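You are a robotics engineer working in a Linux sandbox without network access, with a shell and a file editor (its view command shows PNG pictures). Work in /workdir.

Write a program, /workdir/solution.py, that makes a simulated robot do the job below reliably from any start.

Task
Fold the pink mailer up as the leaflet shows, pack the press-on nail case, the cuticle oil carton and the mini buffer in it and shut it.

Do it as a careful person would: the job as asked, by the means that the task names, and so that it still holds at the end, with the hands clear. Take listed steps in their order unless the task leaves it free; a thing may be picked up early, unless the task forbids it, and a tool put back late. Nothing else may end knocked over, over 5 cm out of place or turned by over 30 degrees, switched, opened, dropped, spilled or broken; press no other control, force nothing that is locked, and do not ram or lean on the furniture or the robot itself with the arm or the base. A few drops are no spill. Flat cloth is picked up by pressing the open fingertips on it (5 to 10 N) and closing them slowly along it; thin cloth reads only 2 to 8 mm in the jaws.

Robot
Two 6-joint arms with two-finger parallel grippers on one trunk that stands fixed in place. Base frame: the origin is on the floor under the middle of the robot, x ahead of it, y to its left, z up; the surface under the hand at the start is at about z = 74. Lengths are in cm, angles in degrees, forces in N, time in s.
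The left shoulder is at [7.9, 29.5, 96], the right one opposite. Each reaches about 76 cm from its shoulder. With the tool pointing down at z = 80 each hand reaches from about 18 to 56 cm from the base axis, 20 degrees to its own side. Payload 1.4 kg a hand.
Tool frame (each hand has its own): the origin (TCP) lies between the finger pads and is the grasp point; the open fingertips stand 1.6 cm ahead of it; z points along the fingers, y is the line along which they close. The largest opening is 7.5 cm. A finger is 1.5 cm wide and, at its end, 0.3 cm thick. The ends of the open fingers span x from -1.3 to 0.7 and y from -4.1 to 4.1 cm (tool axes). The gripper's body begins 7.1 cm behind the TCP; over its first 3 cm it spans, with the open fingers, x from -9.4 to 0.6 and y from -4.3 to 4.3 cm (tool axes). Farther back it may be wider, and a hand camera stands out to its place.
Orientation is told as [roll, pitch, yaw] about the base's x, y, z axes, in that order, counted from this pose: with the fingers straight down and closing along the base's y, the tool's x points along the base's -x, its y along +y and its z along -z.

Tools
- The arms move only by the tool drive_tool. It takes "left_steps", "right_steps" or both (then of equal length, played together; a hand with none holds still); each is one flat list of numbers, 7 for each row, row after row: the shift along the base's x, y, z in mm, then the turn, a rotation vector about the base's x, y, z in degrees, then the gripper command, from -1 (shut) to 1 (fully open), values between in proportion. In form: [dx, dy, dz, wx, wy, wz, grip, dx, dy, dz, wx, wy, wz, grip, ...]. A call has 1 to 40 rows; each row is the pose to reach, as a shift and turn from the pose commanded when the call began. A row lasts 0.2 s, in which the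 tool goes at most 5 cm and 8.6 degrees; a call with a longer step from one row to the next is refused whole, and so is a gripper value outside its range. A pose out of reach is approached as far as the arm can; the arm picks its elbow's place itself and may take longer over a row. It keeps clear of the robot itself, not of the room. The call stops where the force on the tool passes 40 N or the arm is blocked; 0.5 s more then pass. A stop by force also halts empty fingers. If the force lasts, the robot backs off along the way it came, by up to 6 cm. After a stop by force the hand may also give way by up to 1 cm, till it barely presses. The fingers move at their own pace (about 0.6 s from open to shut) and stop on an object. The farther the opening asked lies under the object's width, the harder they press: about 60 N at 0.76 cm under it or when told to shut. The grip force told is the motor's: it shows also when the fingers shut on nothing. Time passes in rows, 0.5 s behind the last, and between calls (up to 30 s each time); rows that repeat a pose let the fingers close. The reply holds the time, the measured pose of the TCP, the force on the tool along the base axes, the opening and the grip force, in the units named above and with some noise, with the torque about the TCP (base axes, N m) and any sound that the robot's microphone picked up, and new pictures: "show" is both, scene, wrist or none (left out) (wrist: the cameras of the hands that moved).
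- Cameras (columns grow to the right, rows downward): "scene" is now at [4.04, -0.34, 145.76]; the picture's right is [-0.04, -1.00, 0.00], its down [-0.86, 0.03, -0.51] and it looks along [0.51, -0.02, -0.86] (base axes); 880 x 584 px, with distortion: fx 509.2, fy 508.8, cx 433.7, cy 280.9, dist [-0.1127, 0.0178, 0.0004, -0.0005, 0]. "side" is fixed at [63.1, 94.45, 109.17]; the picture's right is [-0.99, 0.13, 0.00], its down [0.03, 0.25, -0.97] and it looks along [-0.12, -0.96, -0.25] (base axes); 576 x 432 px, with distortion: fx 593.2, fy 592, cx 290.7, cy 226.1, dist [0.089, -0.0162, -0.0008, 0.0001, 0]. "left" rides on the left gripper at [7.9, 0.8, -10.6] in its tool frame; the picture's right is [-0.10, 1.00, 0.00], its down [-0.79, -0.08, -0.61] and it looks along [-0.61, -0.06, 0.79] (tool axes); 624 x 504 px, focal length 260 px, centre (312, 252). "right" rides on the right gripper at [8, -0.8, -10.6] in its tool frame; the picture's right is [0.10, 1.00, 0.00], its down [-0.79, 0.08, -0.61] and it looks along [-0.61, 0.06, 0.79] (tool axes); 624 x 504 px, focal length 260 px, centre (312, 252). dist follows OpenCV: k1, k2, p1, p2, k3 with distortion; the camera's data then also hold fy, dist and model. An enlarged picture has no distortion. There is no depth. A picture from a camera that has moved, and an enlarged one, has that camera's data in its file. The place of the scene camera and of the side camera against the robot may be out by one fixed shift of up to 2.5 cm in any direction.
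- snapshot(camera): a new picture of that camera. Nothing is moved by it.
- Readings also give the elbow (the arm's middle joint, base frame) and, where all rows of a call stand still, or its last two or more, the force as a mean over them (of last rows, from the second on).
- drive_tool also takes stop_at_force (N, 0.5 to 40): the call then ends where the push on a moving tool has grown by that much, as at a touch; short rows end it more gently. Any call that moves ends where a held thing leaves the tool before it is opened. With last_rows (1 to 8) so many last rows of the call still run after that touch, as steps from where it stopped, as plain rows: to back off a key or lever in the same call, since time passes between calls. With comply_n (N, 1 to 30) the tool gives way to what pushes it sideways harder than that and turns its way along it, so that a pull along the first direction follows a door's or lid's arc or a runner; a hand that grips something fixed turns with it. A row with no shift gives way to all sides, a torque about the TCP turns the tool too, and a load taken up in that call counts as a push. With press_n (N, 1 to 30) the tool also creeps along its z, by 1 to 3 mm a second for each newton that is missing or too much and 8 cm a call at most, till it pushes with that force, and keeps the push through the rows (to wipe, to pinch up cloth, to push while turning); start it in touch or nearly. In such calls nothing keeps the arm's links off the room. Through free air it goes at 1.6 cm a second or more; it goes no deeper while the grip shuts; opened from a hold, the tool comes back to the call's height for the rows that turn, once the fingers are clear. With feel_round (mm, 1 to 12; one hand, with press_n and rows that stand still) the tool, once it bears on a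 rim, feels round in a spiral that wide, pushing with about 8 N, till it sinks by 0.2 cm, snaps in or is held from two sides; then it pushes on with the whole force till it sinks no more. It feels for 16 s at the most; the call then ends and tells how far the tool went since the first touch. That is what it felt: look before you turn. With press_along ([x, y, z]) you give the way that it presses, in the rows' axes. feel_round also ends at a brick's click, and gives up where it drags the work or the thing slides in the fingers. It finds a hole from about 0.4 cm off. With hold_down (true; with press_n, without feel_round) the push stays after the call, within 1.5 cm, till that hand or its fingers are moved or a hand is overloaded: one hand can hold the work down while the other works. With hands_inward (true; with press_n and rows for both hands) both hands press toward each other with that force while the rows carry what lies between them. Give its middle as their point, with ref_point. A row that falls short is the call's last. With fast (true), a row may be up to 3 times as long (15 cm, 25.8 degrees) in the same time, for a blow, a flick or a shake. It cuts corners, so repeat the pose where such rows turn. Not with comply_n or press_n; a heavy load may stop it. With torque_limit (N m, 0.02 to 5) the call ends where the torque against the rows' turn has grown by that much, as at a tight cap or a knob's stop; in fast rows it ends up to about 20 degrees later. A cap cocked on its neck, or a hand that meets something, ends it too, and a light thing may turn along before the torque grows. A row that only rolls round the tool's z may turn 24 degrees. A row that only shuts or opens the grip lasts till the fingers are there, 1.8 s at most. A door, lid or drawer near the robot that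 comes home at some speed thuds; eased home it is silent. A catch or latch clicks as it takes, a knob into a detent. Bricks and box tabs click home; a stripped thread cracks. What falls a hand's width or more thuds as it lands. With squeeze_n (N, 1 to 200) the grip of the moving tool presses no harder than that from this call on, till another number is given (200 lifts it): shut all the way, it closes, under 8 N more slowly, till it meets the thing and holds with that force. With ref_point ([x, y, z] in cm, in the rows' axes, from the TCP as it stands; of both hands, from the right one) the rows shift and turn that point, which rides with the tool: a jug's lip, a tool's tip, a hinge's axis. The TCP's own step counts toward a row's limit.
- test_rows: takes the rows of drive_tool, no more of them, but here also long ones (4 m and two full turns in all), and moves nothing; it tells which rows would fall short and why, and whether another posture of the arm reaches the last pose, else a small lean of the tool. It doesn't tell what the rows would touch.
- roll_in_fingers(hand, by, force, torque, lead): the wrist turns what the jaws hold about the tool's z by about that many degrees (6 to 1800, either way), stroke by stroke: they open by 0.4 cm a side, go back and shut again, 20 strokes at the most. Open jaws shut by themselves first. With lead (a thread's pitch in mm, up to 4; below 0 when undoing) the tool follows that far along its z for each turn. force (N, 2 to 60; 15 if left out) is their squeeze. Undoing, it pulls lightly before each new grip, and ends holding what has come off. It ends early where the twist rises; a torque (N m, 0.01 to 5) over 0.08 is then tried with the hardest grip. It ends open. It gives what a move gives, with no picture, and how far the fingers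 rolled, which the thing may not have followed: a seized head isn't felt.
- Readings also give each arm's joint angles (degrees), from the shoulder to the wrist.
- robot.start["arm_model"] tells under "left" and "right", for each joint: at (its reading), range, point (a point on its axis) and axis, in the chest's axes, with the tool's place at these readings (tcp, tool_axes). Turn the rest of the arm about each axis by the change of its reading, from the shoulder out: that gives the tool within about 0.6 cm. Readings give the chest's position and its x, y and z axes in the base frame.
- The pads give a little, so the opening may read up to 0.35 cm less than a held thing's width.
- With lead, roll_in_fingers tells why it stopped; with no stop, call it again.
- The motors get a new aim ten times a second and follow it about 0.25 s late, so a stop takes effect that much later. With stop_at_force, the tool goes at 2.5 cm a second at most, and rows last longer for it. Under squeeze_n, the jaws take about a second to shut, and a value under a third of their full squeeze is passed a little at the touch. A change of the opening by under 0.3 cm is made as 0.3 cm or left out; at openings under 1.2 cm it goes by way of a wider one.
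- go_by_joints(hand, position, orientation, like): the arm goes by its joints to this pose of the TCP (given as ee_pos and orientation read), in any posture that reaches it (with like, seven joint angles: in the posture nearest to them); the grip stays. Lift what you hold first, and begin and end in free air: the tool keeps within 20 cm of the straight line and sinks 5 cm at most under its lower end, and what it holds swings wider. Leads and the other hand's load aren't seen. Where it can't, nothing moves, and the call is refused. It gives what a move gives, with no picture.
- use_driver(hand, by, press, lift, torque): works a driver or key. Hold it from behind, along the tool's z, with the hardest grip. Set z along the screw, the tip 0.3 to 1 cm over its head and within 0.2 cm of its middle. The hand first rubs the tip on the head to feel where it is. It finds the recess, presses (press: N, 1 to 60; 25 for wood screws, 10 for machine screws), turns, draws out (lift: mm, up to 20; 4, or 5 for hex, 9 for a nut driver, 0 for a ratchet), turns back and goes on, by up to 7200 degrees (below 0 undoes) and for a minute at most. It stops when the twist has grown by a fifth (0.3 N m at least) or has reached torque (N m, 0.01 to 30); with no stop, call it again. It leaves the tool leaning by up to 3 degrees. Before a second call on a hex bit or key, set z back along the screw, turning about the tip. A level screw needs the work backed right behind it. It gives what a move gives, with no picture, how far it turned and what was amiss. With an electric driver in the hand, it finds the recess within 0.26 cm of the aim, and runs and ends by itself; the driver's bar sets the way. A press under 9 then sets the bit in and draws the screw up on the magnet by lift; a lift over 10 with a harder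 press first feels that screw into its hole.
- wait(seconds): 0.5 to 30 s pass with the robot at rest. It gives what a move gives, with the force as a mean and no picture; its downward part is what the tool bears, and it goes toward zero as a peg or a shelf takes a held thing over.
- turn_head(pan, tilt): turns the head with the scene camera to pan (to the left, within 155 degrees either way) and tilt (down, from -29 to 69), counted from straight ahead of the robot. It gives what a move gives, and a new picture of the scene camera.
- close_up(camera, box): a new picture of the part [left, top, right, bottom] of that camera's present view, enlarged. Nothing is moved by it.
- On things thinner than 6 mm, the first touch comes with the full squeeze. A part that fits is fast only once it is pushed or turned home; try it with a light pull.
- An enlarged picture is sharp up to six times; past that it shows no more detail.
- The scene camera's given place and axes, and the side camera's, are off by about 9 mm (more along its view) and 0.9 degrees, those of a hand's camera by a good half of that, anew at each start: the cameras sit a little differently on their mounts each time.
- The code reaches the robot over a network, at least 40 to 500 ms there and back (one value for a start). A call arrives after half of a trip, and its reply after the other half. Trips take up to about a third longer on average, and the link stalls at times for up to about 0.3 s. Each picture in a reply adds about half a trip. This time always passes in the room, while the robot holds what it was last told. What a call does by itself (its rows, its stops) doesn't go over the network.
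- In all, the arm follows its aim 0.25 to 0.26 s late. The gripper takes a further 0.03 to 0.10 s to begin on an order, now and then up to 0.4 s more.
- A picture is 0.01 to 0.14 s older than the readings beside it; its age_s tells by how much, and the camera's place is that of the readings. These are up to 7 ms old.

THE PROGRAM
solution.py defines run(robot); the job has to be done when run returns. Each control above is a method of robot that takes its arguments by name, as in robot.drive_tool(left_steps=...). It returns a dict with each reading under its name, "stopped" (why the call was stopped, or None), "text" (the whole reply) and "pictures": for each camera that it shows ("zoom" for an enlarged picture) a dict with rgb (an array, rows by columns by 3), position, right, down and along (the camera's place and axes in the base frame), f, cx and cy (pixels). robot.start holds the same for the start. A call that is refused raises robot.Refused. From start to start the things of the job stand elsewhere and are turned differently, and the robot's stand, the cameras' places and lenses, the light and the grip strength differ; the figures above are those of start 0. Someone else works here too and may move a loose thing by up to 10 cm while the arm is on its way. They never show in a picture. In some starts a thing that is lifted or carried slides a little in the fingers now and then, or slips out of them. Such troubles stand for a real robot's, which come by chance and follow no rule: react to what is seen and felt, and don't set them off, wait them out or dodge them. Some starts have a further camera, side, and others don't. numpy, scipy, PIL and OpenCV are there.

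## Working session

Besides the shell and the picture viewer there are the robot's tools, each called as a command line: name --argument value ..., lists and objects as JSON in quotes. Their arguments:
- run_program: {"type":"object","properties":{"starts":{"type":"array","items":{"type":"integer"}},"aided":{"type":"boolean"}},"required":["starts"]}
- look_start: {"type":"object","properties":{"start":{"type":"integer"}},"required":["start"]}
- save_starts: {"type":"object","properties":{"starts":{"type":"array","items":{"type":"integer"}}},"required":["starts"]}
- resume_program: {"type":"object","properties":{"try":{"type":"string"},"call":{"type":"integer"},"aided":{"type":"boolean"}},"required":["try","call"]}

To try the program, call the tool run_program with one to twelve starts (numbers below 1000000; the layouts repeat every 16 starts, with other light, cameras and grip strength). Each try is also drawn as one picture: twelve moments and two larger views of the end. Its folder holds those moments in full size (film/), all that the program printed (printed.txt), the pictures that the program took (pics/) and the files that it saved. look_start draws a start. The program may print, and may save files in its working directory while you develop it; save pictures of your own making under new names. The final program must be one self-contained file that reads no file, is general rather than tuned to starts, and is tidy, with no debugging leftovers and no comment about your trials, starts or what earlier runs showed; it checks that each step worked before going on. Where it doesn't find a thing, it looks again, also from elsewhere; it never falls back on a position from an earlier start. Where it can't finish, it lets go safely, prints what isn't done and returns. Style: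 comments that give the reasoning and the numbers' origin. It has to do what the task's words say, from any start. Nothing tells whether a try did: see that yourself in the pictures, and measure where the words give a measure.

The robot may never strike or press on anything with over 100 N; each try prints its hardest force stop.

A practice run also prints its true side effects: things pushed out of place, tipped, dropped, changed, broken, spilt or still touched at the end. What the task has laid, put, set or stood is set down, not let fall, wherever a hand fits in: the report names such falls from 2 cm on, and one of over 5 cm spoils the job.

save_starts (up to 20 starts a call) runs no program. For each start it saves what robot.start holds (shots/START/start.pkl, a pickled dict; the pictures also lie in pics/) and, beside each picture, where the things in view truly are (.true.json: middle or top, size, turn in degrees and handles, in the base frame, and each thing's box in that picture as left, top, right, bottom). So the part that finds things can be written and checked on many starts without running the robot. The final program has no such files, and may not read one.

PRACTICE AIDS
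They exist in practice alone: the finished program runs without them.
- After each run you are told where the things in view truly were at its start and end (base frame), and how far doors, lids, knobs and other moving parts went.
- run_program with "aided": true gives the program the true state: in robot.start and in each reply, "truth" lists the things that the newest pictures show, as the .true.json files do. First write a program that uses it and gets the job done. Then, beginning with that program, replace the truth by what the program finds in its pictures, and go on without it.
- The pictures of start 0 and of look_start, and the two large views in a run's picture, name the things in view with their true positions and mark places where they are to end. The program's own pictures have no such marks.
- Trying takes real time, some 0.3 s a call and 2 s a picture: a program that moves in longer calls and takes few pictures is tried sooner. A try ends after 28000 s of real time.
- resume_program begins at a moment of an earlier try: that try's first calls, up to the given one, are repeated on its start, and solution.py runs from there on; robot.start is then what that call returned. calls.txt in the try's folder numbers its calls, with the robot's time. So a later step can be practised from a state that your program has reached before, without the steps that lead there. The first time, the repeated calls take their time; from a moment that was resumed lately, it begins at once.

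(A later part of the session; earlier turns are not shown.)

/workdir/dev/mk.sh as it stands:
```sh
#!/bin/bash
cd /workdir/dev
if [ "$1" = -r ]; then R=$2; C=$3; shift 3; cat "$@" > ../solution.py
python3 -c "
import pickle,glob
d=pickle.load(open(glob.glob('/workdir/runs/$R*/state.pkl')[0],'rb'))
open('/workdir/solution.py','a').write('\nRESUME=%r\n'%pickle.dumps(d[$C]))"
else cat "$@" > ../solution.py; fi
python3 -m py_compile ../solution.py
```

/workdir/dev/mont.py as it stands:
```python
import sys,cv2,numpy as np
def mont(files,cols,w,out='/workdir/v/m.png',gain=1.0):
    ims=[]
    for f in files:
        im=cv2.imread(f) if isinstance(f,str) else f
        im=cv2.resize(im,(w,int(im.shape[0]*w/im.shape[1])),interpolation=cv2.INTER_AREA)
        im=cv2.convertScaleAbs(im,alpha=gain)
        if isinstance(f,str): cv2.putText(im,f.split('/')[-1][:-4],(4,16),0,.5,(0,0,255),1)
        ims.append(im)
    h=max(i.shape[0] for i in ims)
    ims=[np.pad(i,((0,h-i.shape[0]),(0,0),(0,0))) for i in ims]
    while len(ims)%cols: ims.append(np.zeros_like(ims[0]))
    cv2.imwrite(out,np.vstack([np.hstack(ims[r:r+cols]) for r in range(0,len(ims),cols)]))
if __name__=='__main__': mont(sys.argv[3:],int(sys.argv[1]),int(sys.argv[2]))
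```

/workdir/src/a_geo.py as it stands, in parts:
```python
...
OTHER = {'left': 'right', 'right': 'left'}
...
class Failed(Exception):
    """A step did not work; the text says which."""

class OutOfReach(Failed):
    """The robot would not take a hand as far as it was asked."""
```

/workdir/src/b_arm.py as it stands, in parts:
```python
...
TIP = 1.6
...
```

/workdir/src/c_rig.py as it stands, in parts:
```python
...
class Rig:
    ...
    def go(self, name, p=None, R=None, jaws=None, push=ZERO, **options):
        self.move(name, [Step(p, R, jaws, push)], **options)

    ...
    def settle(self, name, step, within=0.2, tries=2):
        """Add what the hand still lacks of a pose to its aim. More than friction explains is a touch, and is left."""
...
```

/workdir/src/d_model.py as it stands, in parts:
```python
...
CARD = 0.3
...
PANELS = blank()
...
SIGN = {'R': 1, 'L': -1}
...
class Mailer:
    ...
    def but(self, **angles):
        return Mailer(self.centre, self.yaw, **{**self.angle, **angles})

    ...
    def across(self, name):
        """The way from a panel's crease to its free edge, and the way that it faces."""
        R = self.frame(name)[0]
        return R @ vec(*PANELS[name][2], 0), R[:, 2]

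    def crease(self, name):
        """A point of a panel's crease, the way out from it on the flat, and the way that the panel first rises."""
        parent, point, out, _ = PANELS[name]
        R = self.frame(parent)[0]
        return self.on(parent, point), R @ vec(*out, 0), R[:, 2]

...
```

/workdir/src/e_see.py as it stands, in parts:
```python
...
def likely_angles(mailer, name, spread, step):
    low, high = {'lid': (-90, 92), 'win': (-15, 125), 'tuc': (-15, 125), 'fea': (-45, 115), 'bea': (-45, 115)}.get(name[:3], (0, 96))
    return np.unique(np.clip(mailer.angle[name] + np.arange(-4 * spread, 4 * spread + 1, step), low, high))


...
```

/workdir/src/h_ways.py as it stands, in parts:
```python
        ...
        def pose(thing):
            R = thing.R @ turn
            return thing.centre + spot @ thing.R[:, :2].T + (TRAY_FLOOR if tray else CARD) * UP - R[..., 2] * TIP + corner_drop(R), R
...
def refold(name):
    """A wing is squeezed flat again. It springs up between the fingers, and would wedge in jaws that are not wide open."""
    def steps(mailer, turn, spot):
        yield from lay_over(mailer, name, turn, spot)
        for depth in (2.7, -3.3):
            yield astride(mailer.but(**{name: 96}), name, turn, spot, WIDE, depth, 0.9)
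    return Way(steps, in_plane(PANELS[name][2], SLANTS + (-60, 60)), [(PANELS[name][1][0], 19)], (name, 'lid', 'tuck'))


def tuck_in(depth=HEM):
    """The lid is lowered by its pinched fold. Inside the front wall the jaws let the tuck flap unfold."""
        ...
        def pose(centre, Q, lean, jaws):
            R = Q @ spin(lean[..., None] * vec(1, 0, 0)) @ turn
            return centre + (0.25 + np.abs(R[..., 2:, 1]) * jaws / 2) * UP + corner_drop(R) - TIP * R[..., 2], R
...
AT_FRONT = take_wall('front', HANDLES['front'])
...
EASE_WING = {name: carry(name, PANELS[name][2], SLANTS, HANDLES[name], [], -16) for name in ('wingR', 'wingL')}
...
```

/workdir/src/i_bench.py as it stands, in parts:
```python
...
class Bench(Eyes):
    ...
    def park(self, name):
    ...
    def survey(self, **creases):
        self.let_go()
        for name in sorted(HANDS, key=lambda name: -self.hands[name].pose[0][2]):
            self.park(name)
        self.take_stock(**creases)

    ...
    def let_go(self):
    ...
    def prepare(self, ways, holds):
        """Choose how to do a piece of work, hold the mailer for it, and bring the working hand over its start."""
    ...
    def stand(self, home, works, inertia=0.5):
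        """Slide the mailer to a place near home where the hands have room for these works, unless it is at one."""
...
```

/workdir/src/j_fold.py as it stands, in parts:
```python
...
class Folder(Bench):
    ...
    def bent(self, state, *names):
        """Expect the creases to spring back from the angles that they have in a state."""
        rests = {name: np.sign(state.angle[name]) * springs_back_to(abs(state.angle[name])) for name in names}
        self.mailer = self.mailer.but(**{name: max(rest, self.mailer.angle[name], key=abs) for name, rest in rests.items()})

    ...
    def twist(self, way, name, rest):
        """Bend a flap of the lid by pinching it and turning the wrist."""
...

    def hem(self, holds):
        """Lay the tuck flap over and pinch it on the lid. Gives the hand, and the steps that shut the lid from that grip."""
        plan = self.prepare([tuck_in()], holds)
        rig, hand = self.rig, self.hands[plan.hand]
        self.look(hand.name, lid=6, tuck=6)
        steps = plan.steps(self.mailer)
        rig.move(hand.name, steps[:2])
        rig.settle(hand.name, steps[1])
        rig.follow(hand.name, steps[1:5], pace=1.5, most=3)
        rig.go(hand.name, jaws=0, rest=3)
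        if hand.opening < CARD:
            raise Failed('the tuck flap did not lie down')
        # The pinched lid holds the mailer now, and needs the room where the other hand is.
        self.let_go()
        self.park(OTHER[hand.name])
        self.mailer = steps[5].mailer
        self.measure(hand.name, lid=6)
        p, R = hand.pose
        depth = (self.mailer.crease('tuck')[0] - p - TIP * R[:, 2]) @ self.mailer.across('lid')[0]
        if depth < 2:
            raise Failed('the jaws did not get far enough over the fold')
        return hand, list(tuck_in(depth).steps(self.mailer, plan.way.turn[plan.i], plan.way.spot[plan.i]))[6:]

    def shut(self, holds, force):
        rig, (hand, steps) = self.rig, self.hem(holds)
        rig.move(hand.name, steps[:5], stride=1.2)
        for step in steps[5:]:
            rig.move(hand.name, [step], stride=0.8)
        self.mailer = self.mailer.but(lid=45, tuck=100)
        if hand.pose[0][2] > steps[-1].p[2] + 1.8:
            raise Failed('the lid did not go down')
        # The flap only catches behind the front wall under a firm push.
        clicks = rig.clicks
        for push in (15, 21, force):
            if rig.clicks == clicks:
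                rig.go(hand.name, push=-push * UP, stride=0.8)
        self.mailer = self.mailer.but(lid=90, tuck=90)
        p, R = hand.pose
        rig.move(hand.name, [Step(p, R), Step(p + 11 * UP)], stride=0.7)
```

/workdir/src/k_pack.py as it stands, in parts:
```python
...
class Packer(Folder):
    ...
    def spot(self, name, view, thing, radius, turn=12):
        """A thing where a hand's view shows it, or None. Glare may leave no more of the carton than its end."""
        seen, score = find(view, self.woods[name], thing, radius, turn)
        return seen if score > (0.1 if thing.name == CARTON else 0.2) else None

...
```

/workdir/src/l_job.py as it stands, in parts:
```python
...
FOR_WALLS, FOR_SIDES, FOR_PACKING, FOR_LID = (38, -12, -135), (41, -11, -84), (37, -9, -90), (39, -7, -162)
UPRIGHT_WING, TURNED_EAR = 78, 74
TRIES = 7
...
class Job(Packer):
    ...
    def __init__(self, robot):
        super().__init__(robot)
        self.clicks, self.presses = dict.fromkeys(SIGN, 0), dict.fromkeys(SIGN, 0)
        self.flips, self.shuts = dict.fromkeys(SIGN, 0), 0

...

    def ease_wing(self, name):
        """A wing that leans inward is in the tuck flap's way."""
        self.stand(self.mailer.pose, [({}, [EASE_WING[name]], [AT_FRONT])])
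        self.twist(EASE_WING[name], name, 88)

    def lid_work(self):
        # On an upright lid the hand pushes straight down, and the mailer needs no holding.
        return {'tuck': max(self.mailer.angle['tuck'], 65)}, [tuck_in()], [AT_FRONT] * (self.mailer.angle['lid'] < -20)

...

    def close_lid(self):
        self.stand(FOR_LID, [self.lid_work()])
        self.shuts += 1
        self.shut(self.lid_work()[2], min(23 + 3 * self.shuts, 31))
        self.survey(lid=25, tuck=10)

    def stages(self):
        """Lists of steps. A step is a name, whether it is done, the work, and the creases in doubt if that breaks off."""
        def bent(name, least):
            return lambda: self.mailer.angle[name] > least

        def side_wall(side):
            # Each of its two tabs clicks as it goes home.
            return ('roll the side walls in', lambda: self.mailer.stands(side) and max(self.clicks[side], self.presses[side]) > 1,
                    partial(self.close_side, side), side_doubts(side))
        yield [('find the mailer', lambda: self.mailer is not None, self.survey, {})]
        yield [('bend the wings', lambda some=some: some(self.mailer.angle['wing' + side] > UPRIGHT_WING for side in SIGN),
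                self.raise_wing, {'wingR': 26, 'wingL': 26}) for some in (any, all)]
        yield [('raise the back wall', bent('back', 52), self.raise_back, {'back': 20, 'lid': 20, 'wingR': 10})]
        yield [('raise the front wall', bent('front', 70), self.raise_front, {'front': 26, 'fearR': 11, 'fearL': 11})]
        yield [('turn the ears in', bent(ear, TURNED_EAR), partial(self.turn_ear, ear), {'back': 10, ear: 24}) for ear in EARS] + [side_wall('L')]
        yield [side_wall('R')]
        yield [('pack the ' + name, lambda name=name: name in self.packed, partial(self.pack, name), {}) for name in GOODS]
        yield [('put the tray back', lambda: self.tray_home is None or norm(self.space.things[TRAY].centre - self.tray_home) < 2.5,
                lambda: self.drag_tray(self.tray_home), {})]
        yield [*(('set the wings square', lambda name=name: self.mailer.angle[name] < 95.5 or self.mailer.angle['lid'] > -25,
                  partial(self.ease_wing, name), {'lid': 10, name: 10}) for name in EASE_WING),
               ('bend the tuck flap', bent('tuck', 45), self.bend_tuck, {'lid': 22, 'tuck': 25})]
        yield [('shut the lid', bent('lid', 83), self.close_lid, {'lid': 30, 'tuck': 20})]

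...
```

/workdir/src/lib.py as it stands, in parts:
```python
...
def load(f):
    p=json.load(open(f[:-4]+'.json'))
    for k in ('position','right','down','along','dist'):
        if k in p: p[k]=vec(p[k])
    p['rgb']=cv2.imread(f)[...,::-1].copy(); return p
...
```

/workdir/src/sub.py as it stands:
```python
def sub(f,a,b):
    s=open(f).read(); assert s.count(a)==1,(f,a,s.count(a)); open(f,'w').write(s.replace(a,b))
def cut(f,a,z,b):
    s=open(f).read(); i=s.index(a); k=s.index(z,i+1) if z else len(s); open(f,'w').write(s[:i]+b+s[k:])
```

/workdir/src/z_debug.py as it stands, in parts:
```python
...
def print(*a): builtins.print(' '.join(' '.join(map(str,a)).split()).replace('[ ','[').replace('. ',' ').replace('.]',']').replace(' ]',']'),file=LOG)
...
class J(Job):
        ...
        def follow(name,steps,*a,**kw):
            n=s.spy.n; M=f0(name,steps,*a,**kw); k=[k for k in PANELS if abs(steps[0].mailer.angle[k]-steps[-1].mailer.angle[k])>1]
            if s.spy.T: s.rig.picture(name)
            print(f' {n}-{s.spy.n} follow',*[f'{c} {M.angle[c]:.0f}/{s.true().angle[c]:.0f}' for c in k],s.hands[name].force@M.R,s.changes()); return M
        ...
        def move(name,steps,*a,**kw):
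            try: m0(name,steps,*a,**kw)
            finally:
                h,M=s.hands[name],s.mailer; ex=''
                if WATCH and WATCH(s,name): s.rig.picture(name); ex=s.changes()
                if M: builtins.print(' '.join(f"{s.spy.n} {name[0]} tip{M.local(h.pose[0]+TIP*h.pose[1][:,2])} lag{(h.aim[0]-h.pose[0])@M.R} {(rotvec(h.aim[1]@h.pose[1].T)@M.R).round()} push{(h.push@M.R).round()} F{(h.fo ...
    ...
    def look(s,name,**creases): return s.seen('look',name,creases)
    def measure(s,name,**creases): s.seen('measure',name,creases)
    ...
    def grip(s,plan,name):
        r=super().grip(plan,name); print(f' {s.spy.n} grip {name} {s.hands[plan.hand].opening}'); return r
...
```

```bash
cd /workdir/src; python3 - <<'E'
from sub import *
sub('h_ways.py',"[(PANELS[name][1][0], 19)], (name","[(PANELS[name][1][0], v) for v in (18, 19.3)], (name")
sub('e_see.py',"'tuc': (-15, 125)","'tuc': (-15, 172)")
cut('j_fold.py','    def hem(',"        for step in steps[5:]:",'''    def hem(self, way, name, holds):
        """Lay a flap over and pinch it on the lid."""
        plan = self.prepare([way], holds)
        rig, hand = self.rig, plan.hand
        self.look(hand, **{'lid': 6, name: 6})
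        steps = plan.steps(self.mailer)
        rig.move(hand, steps[:2])
        rig.settle(hand, steps[1])
        rig.follow(hand, steps[1:5], pace=1.5, most=3)
        rig.go(hand, jaws=0, rest=3)
        if self.hands[hand].opening < CARD:
            raise Failed('the flap did not lie down')
        return plan, steps

    def refold_wing(self, name):
        plan, steps = self.hem(refold(name), name, [AT_FRONT])
        self.mailer = steps[-1].mailer
        self.rig.move(plan.hand, steps[-2:-1], stride=0.8, rest=2)
        self.rig.move(plan.hand, steps[-1:])
        self.measure(plan.hand, **{'lid': 8, name: 10})

    def take_lid(self, holds):
        """Pinch the lid by its fold with the tuck flap. Gives the hand, and the steps that shut the lid from that grip."""
        plan, steps = self.hem(tuck_in(), 'tuck', holds)
        hand, self.mailer = self.hands[plan.hand], steps[5].mailer
        # The pinched lid holds the mailer now, and needs the room where the other hand is.
        self.let_go()
        self.park(OTHER[hand.name])
        self.measure(hand.name, lid=6)
        p, R = hand.pose
        depth = (self.mailer.crease('tuck')[0] - p - TIP * R[:, 2]) @ self.mailer.across('lid')[0]
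        if depth < 2:
            raise Failed('the jaws did not get far enough over the fold')
        return hand, list(tuck_in(depth).steps(self.mailer, plan.way.turn[plan.i], plan.way.spot[plan.i]))[6:]

    def shut(self, holds, force):
        rig, (hand, steps) = self.rig, self.take_lid(holds)
        rig.move(hand.name, steps[:5], stride=1.2)
        self.mailer = self.mailer.but(lid=10)
        if hand.pose[0][2] > steps[4].p[2] + 1.2:
            raise Jammed('a wing has caught on its side wall')
''')
sub('j_fold.py',"self.mailer.but(lid=45, tuck=100)","self.mailer.but(lid=45)")
sub('a_geo.py','''class OutOfReach''','''class Jammed(Failed):
    """The lid would not go past the side walls."""


class OutOfReach''')
cut('l_job.py','    def ease_wing','    def lid_work','''    def square_wing(self, name):
        """A wing that leans inward is in the tuck flap's way, and one that leans outward catches on the side wall."""
        if self.mailer.angle[name] > 90:
            self.stand(self.mailer.pose, [({}, [EASE_WING[name]], [AT_FRONT])])
            self.twist(EASE_WING[name], name, 90)
        else:
            self.stand(FOR_REFOLD[name], [({}, [refold(name)], [AT_FRONT])])
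            self.refold_wing(name)

''')
cut('l_job.py','        self.shut(self.lid_work','    def stages','''        try:
            self.shut(self.lid_work()[2], min(23 + 3 * self.shuts, 31))
        except Failed as trouble:
            self.mailer = self.mailer.but(tuck=min(self.mailer.angle['tuck'], 98))
            self.jammed = isinstance(trouble, Jammed)
            raise
        self.survey(lid=25, tuck=10)

''')
sub('l_job.py','''    def close_lid(self):
''','''    def close_lid(self):
        if self.jammed:
            self.square_wing(min(EASE_WING, key=self.mailer.angle.get))
''')
sub('l_job.py',"self.flips, self.shuts = dict.fromkeys(SIGN, 0), 0","self.flips, self.shuts, self.jammed = dict.fromkeys(SIGN, 0), 0, False")
cut('l_job.py',"        yield [*(('set the wings","        yield [('shut the lid'","""        for name in EASE_WING:
            yield [('set the wings square', lambda name=name: 82 < self.mailer.angle[name] < 96, partial(self.square_wing, name), {'lid': 10, name: 10})]
        yield [('bend the tuck flap', bent('tuck', 45), self.bend_tuck, {'lid': 22, 'tuck': 25})]
""")
sub('l_job.py',"UPRIGHT_WING, TURNED","FOR_REFOLD = {'wingR': (33, -13, -128), 'wingL': (36, -16, -88)}\nUPRIGHT_WING, TURNED")
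E
./mk.sh -r 119_start13 763 -d 'TRIES=2; MAX_TIME=1500; WATCH=lambda s,n: s.last in ("shut the lid","set the wings square") and not (s.held and s.held.hand==n)'
```

```text
(no output)
```

resume_program --try "119_start13" --call 763 --aided true

```text
start 13: the program ran to its end; ended at 1797 s after 173 calls; force stops 0; side effects: none; picture: runs/121_start13/film.png
truly, at the start (base frame, cm): pink mailer middle [34.6, -12.1, 74.1], turned -148.0 degrees; press-on nail case middle [62.6, 8.4, 75.2], turned -180.0 degrees; pink mailer inside top [34.9, -12.4, 74.3], turned -148.0 degrees; cuticle oil carton middle [62.6, 15.6, 75.2], turned -180.0 degrees; mini buffer middle [62.6, 21.2, 75.2], turned -180.0 degrees; pink mailer front wall middle [29.8, -4.5, 74.1], turned to 0.0 degrees (shut 90.0, open 0.0); pink mailer right outer wall middle [23.6, -19.0, 74.1], turned to -0.0 degrees (shut 90.0, open 0.0); pink mailer back wall middle [39.5, -19.8, 74.1], turned to -0.0 degrees (shut 90.0, open 0.0); pink mailer right front ear middle [19.6, -11.0, 74.1], turned to -0.0 degrees (shut 90.0, open 0.0); pink mailer right wall top middle [20.7, -20.9, 74.1], turned to 0.0 degrees (shut 90.0, open 0.0); pink mailer left front ear middle [40.1, 1.9, 74.1], turned to -0.0 degrees (shut 90.0, open 0.0); pink mailer right back ear middle [29.2, -26.1, 74.1], turned to 0.0 degrees (shut 90.0, open 0.0); pink mailer right inner wall middle [17.8, -22.7, 74.1], turned to 0.0 degrees (shut 90.0, open 0.0); pink mailer left outer wall middle [45.6, -5.2, 74.1], turned to -0.0 degrees (shut 90.0, open 0.0); pink mailer left back ear middle [49.7, -13.2, 74.1], turned to 0.0 degrees (shut 90.0, open 0.0); pink mailer lid middle [44.2, -27.3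, 74.1], turned to -0.0 degrees (shut 90.0, open 0.0)
truly, at the end (base frame, cm): pink mailer middle [40.6, -10.7, 74.1], turned -170.0 degrees; cuticle oil carton middle [41.6, -7.1, 75.1], turned 9.0 degrees; mini buffer middle [35.1, -11.5, 75.1], turned 98.0 degrees; mailer leaflet middle [63.6, -49.7, 87.3], turned -120.0 degrees; pink mailer lid middle [40.9, -12.2, 84.3], turned to 47.9 degrees (shut 90.0, open 0.0)
truly, parts that move: pink mailer front wall turns from 90 (shut) to 0 (open) degrees: 0 at the start, 0 to 91.2 on the way, 89.5 at the end; pink mailer right outer wall turns from 90 (shut) to 0 (open) degrees: -0 at the start, -0 to 89.6 on the way, 89.6 at the end; pink mailer back wall turns from 90 (shut) to 0 (open) degrees: -0 at the start, -0 to 91.3 on the way, 90.6 at the end; pink mailer right front ear turns from 90 (shut) to 0 (open) degrees: -0 at the start, -0 to 89.5 on the way, 89.5 at the end; pink mailer right wall top turns from 90 (shut) to 0 (open) degrees: 0 at the start, 0 to 89.7 on the way, 89.6 at the end; pink mailer left front ear turns from 90 (shut) to 0 (open) degrees: -0 at the start, -0 to 89.5 on the way, 89.5 at the end; pink mailer right back ear turns from 90 (shut) to 0 (open) degrees: 0 at the start, 0 to 89.5 on the way, 89.5 at the end; pink mailer right inner wall turns from 90 (shut) to 0 (open) degrees: 0 at the start, 0 to 89.7 on the way, 89.7 at the end
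Not done: shut the lid.
```

```bash
cd /workdir/src; W=190 ./lg 121_start13
```

```text
== 763 set the wings square 0s
763 PLAN refold 1.6 l| r
766 look r 0.3 front~90/90 
774 grip front 0.22
779 look l 0.2 lid~-59/-61 wingL~76/72 
785-792 follow wingL 137/140 [-4.1 -5.7 2.3]
800 measure l 0.4 lid~-60/-61 wingL~95/95 
== 800 bend the tuck flap 82s
805 look r 0.2 front~90/91 
809 grip front 0.22
815 stock {x=39.0 y=-7.7 yaw=-170}
815 PLAN carry 0.9 r| l
817 look l 0.5 front~90/90 
821 grip front 0.22
824 look r 0.5 lid~-62/-61 tuck~0/1 
828 grip tuck 0.22
838 measure r 0.2 lid~-51/-50 tuck~71/69 wingR~94/94 wingL~95/95 {lid=-50 tuck=69}
== 838 shut the lid 211s
838 PLAN tuck_in 2.4 r| l
841 look r 0.5 lid~-51/-50 tuck~70/69 
847-856 follow tuck 137/141 [1.4 3.5 5.6]
866 measure r 0.5 lid~-48/-49 
898 stock lid~51/48 tuck~103/104 
== 898 shut the lid 365s
898 PLAN tuck_in 1.2 l [0 23.6] z[-0.5 0.1 -0.9] x[0.9 0.1 -0.5]
901 look l 0.5 lid~50/48 tuck~101/104 
907-916 follow tuck 137/110 [2.8 -5.1 3.3]
Trying to shut the lid: the flap did not lie down.
934 stock lid~50/48 tuck~102/105 
936 stock 
Not done: shut the lid.
```

```bash
cd /workdir/src; W=190 ./tt 121_start13 866 920; cd ../runs/121_start13/pics; ls | tail -42 | tr '\n' ' '
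```

```text
868 r [-0.4 0.3 12.8] lag[0.4 0.4 0.1] F[4 4 -1] o0.62 {lid=38 x=39.9}
870 r [-0.2 -1 11.4] lag[0.1 -0.1 -0.1] p[-0 -2 -2] F[3 6 2] o1.79 {lid=49 tuck=153}
872 r [-0.1 -2.4 9.4] lag[0.1 -0 0.2] p[-0 -1 -3] F[4 7 2] o3.06 {lid=62 tuck=132}
874 r [-0 -3 7.9] lag[0 -0.3 0.2] p[-0 -1 -3] F[2 8 2] o3.49 {lid=72 tuck=125}
876 r [0.4 -3.3 8] lag[-0.4 -0.5 0.6] p[-0 -1 -3] F[-4 -5 -0] o3.83 {lid=75 tuck=110}
878 r [0.5 -3.2 8.8] lag[-0.5 -0.7 0.7] p[-0 -1 -3] F[-4 -4 1] o4.13 {tuck=103}
880 r [0.4 -3.1 8.6] lag[-0.4 -0.8 0.7] p[-0 -1 -3] F[-5 -2 0] o4.13 {lid=83}
882 r [0.8 -3 6.7] lag[-0.7 -0.1 0.3] p[0 -0 -4] F[6 3 5] o1.62 {lid=92 x=39.2}
884 r [0.8 -3.1 6.3] lag[-0.7 -0.1 0.1] p[0 0 -6] F[5 2 8] o1.63
886 r [0.8 -2.8 6.3] lag[-0.7 -1.1 0.1] p[-0 0 -8] F[4 5 10] o0.0
888 r [0.9 -2.8 6.1] lag[-0.8 -1.1 0.3] p[0 0 -15] F[4 4 18] o0.0
890 r [1 -2.7 5.9] lag[-0.9 -1.2 0.5] p[0 0 -21] F[2 1 25] o0.0
892 r [1.4 -2.4 5.4] lag[-1.3 -1.5 1.1] p[0 0 -26] F[1 1 27] o0.0
894 r [1.2 -1.9 16.1] lag[0.2 -0.5 0.3] F[0 -1 -4] o0.0 {lid=48}
896 r [5.7 37.4 37.3] lag[0 -0.2 0.1] F[-2 -1 -3] o7.5
900 l [-0 -6.9 16.4] lag[0 -0.1 -0.1] F[-0 -0 4] o5.0
903 l [0.1 -5 14.5] lag[-0.1 0.1 0.3] F[3 -5 -0] o5.0
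905 l [-0.4 -4.8 15] lag[0.2 -0.1 0.1] F[-4 3 -0] o5.0
907 l [0.1 -4.9 15] lag[0.1 -0.1 -0] F[-4 3 -2] o5.0
909 l [0.3 -3.8 13.2] lag[-0.3 0.1 0.6] p[-0 2 -2] F[3 -5 2] o5.0
911 l [0.3 -1.8 13.3] lag[-0.3 -0.6 -0.6] p[0 3 -0] F[3 -6 2] o5.0 {tuck=106 y=-8.4}
913 l [0.3 -2.1 10.6] lag[-0.2 0.2 0.8] p[0 2 -2] F[3 -7 4] o3.5 {lid=58 y=-9.2}
915 l [0.2 -1.4 10.3] lag[-0.2 0.2 0.3] p[1 -1 0] F[3 -5 3] o3.22 {tuck=110}
918 l [-0.5 -0.2 11.9] lag[0.5 -0.9 -1.2] F[2 -5 4] o0.26 {tuck=172 x=40.3 y=-10.5}
920 l [-0.5 -0.2 11.9] lag[0.5 -0.9 -1.2] F[2 -5 3] o0.26
955_left.json 955_left.png 957_left.json 957_left.png 959_left.json 959_left.png 961_left.json 961_left.png 963_left.json 963_left.png 965_left.json 965_left.png 967_left.json 967_left.png 969_left.json 969_left.png 970_left.json 970_left.png 972_left.json 972_left.png 974_left.json 974_left.png 976_left.json 976_left.png 978_left.json 978_left.png 980_left.json 980_left.png 982_left.json 982_left.png 984_left.json 984_left.png 986_left.json 986_left.png 987_scene.json 987_scene.png 988_zoom.json 988_zoom.png 989_scene.json 989_scene.png 990_zoom.json 990_zoom.png 
```

```bash
cd /workdir/runs/121_start13/pics; ls *right.png | tail -14 | tr '\n' ' '; python3 /workdir/dev/mont.py 3 420 $(ls *right.png | tail -13 | sed -n '2p;4p;6p;8p;11p;12p'); cd /workdir/runs; grep -l -i "click" */printed.txt | tr '\n' ' '; ls /workdir /workdir/dev | head -120 | tr '\n' ' '
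```

```text
923_right.png 925_right.png 927_right.png 929_right.png 931_right.png 933_right.png 935_right.png 937_right.png 939_right.png 941_right.png 943_right.png 946_right.png 948_right.png 950_right.png 084_start3/printed.txt 085_start3/printed.txt /workdir: NOTES.md __pycache__ dev pics runs shots solution.py src src_bak_120 src_old start0 v  /workdir/dev: base.py e1.py e2.py e3.py e4.py e5.py e6.py e7.py e8.py fl.py kin.py lib.py mk.sh model.py mont.py prim.py rect.py see.py t.py top.py 
```

View /workdir/v/m.png

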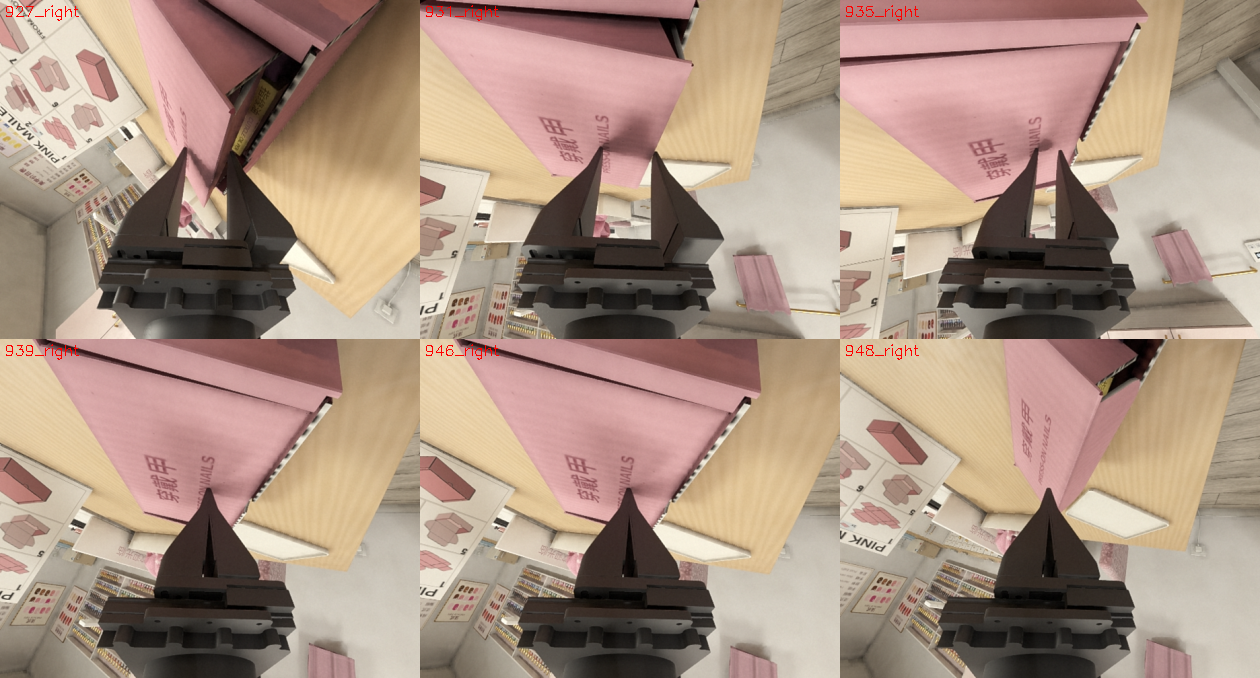

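```bash
cd /workdir; for r in $(ls -d runs/09[0-9]_* runs/10[01]_*); do echo "--- $r: $(tail -n 4 $r/printed.txt | cut -c1-200 | tr '\n' '|')"; done | cut -c1-700; tail -n 32 dev/e8.py | cut -c1-260
```

```text
--- runs/090_start3:     li43/89 tu97/28 T51 l2.0 F1,-1,12|    li56/91 tu104/23 T56 l2.7 F2,2,12|  719 tucked [ 40.7 -11.5]-89 TILT 56 lid=91 tuck=23 r[ 2.6 -3.1 10.8] o6.23 F[ 2.  2. 12.]|== MARK 719 tucked (161s)|
--- runs/091_start3:     plan=super().plan(ways,holds); M=s.mailer|  File "solution.py", line 1167, in plan|    raise Failed('the hands have no room')|<run_path>.Failed: the hands have no room|
--- runs/092_start3:     li71/80 tu104/56  l0.0 F-1,-1,5|    li71/86 tu104/50  l0.3 F0,-3,8|  777 tucked [38.9 -9.7]-173 lid=86 tuck=50 r[-1.9 -8.4  6.5] o7.49 F[ 0. -3.  8.]|== MARK 777 tucked (121s)|
--- runs/093_start3:     li71/39 tu104/123  l2.1 F1,2,11|    li71/55 tu104/126  l2.4 F0,2,12|  792 tucked [38.7 -4. ]-157 lid=55 tuck=126 r[-3.1 -3.7  7.5] o7.37 F[ 0.  2. 12.]|== MARK 792 tucked (107s)|
--- runs/094_start3:     li91/84 tu95/69  l0.0 F-4,-2,14|  794 tucked [38.1 -3.6]-156 lid=84 tuck=69 r[-0.3 -6.5  5.7] o7.49 F[-4. -2. 14.]|== MARK 794 tucked (51s)|  796 left [37.7 -3.3]-157 lid=40 tuck=87 r[-0.3 -6.4 12.8] o7.49 F[-0.  0. -4.]|
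--- runs/095_start3:     li91/84 tu95/69  l0.0 F0,1,13|  799 tucked [37.8 -2.3]-156 lid=84 tuck=68 r[-0.  -6.3  7.2] o7.49 F[ 0.  1. 13.]|== MARK 799 tucked (63s)|  801 left [37.3 -2.3]-156 lid=40 tuck=84 r[-0.4 -6.4 14.5] o7.49 F[-1.  1. -4.]|
--- runs/096_start3:   799 tucked [38.4 -4.1]-156 lid=41 tuck=139 r[ 0.   1.9 10.9] o4.14 F[ 3. -1. 24.]|== MARK 799 tucked (66s)|   >> 800 stopped in row 7 (right hand): the held thing left the tool; the commanded pose is now the measured one|  801 left [37.5 -1.6]-157 lid=28 tuck=133 r[ 0.   2.6 12.3] o3.91 F[ 2.  1. -0.]|
--- runs/097_start3:     li91/91 tu87/96  l0.0 F-6,-4,6|  792 tucked [37.8 -3.3]-156 lid=91 tuck=96 r[ 0.2 -1.6  6.4] o4.26 F[-6. -4.  6.]|== MARK 792 tucked (47s)|  794 left [37.6 -3.3]-156 lid=48 r[-0.2 -0.4 14.6] o4.29 F[-0. -0. -3.]|
--- runs/098_start3: == MARK 823 tucked (60s)|  825 F [37.1 -3.4]-156 tuck=50 r[ 0.4 -3.   7.3] o3.76 F[-2. -4. 18.]|  827 F [37.1 -3.4]-156 tuck=42 r[ 0.6 -2.9  7. ] o3.76 F[ 3. -1. 26.]|  829 left [35.5 -3.1]-156 lid=48 tuck=69 r[-0.6 -2.  17.1] o3.8 F[-0.  0. -3.]|
--- runs/099_start3:   File "solution.py", line 1449, in __init__|    s.space.things=[globals()[c].__new__(globals()[c]) for c,d in st.get('things',[])]|                    ~~~~~~~~~^^^|KeyError: 'Tray'|
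--- runs/100_start3:   796 F [37.8 -3.3]-156  r[ 0.3 -1.5  6.3] o4.26 F[-3. -3. 18.]|  798 F [37.8 -3.3]-156  r[ 0.5 -1.3  6.2] o4.26 F[-2. -3. 25.]|  800 left [37.8 -3.3]-156  r[ 0.8 -1.3 19. ] o4.29 F[ 1.  1. -4.]|  801 look r q0.87 fix[0.1 2.1 0.3][ 8. -7.  1.] lid~84 tuck~95 [37.8 -3.3]-156 |
def run(robot):
    g=Rig(robot); rng=np.random.default_rng(1); D=[]
    for r,az,z,lean in ((28,0,88,0),(40,5,86,0),(47,-15,86,10),(56,20,90,40)):
        base={}
        for h,s in (('right',1),('left',-1)):
            e=rot(UP,s*(az-15))@A(1,0,0); base[h]=(A(6,-30*s,z)+e*r,tool(-e,lean,-e))
        for i in range(9):
            q0={h:ik(h,*g.raw(h))[0] for h in base}
            k=1 if i<6 else .25
            g.move({h:[(p+rng.uniform(-2.5,2.5,3)*k,rot(rng.normal(size=3),8*k)@R)] for h,(p,R) in base.items()},step=2 if i%2 else 3.5)
            for h in base: D.append((h=='right',r,*q0[h],*ik(h,*g.cmd[h])[0],*ik(h,*g.raw(h))[0],*g.force(h),*(g.raw(h)[0]-g.cmd[h][0])))
    np.save('d.npy',A(D))
```

```bash
cd /workdir; tail -n 22 runs/100_start3/printed.txt | cut -c1-200; python3 - <<'E'
import pickle,glob
for f in sorted(glob.glob('/workdir/runs/121_start13/view089*.pkl')):
    T=pickle.load(open(f,'rb'))['T']
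for n,t in T.items():
    if any(k in n for k in ('lid','tuck','carton','inside')): print(t)
E
grep -n -A12 "^ *8[89][0-9]\b" runs/121_start13/calls.txt | head -5 | cut -c1-200
```

```text
  794 F [37.8 -3.3]-156 lid=91 tuck=96 r[ 0.3 -1.6  6.3] o4.26 F[-3. -3. 13.]
  796 F [37.8 -3.3]-156  r[ 0.3 -1.5  6.3] o4.26 F[-3. -3. 18.]
  798 F [37.8 -3.3]-156  r[ 0.5 -1.3  6.2] o4.26 F[-2. -3. 25.]
  800 left [37.8 -3.3]-156  r[ 0.8 -1.3 19. ] o4.29 F[ 1.  1. -4.]
  801 look r q0.87 fix[0.1 2.1 0.3][ 8. -7.  1.] lid~84 tuck~95 [37.8 -3.3]-156 
{'name': 'pink mailer inside', 'top': [39.2, -7.7, 74.3], 'size': [15.2, 9.1], 'yaw': -171.0}
{'name': 'cuticle oil carton', 'centre': [40.2, -4.0, 75.1], 'size': [11.0, 1.8, 1.7], 'yaw': 9.0, 'tilt': 0, 'foot_top_z': [74.3, 76.0]}
{'name': 'pink mailer lid', 'centre': [39.4, -8.7, 84.2], 'moves': 'turns', 'axis': [-0.99, -0.16, 0.0], 'pivot': [40.1, -13.0, 80.4], 'now': 48.0, 'shut_open': [90.0, 0.0]}
{'name': 'pink mailer right lid wing', 'centre': [30.7, -8.5, 82.5], 'handles': [[30.5, -6.2, 81.6]], 'moves': 'turns', 'axis': [0.12, -0.75, -0.65], 'pivot': [30.8, -10.2, 84.1], 'now': 93.7, 'shut_open': [90.0, 0.0]}
{'name': 'pink mailer tuck flap', 'centre': [38.5, -3.2, 85.4], 'handles': [[38.4, -2.3, 83.7]], 'moves': 'turns', 'axis': [-0.99, -0.16, 0.0], 'pivot': [38.7, -4.5, 87.9], 'now': 103.8, 'shut_open': [90.0, 0.0]}
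{'name': 'pink mailer left lid wing', 'centre': [47.5, -5.8, 82.5], 'handles': [[47.0, -3.5, 81.6]], 'moves': 'turns', 'axis': [-0.12, 0.75, 0.65], 'pivot': [48.0, -7.5, 84.1], 'now': 95.0, 'shut_open': [90.0, 0.0]}
880:880 1732.4 s snapshot
881:881 1733.9 s drive_tool
882:882 1734.0 s snapshot
883:883 1735.2 s drive_tool
884:884 1735.3 s snapshot
```

```bash
cd /workdir/runs; ls 100_start3/pics/*.png | tail -6; ls 097_start3/pics/*.png | tail -3; python3 /workdir/dev/mont.py 3 520 $(ls 100_start3/pics/*.png | tail -6); tail -n 16 100_start3/calls.txt | tr '\n' ';'; tail -n 8 097_start3/printed.txt | cut -c1-150; ls 100_start3 100_start3/film
```

```text
786 1290.5 s drive_tool;787 1290.7 s snapshot;788 1291.9 s drive_tool;789 1292.2 s snapshot;790 1294.0 s drive_tool;791 1294.2 s snapshot;792 1294.5 s snapshot;793 1296.0 s drive_tool;794 1296.2 s snapshot;795 1297.7 s drive_tool;796 1297.9 s snapshot;797 1299.4 s drive_tool;798 1299.6 s snapshot;799 1307.5 s drive_tool;800 1307.7 s snapshot;801 1308.1 s snapshot;    li64/67 tu126/117  l0.0 F7,4,2
    li72/78 tu126/115  l0.0 F8,4,2
    li76/82 tu102/98  l0.0 F-7,-5,2
    li82/86 tu96/98  l0.0 F-7,-3,2
    li91/91 tu87/96  l0.0 F-6,-4,6
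  792 tucked [37.8 -3.3]-156 lid=91 tuck=96 r[ 0.2 -1.6  6.4] o4.26 F[-6. -4.  6.]
== MARK 792 tucked (47s)
  794 left [37.6 -3.3]-156 lid=48 r[-0.2 -0.4 14.6] o4.29 F[-0. -0. -3.]
100_start3:
calls.txt
film.png
fit801.jpg
printed.txt
solution.pyls: cannot access '100_start3/pics/*.png': No such file or directory
ls: cannot access '097_start3/pics/*.png': No such file or directory
ls: cannot access '100_start3/pics/*.png': No such file or directory
Traceback (most recent call last):
  File "/workdir/dev/mont.py", line 14, in <module>
    if __name__=='__main__': mont(sys.argv[3:],int(sys.argv[1]),int(sys.argv[2]))
                             ~~~~^^^^^^^^^^^^^^^^^^^^^^^^^^^^^^^^^^^^^^^^^^^^^^^^
  File "/workdir/dev/mont.py", line 10, in mont
    h=max(i.shape[0] for i in ims)
ValueError: max() iterable argument is empty
ls: cannot access '100_start3/film': No such file or directory
```

View /workdir/v/m.png

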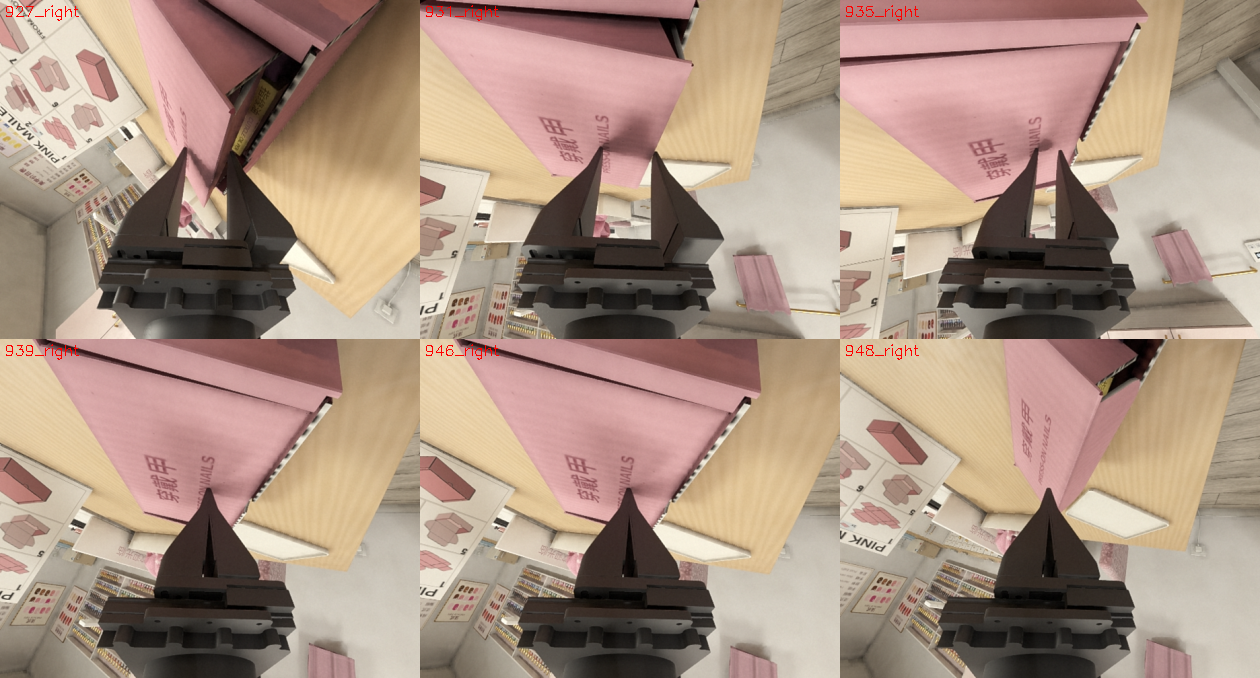

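```bash
cd /workdir/runs; python3 -c "
import cv2
a=cv2.imread('100_start3/film.png'); print(a.shape); h=a.shape[0]; cv2.imwrite('/workdir/v/a.png',a[int(h*.58):,:a.shape[1]//2]); cv2.imwrite('/workdir/v/b.png',a[int(h*.58):,a.shape[1]//2:])"; python3 /workdir/dev/mont.py 3 560 /workdir/v/a.png /workdir/v/b.png 100_start3/fit801.jpg
```

```text
(1000, 1280, 3)
```

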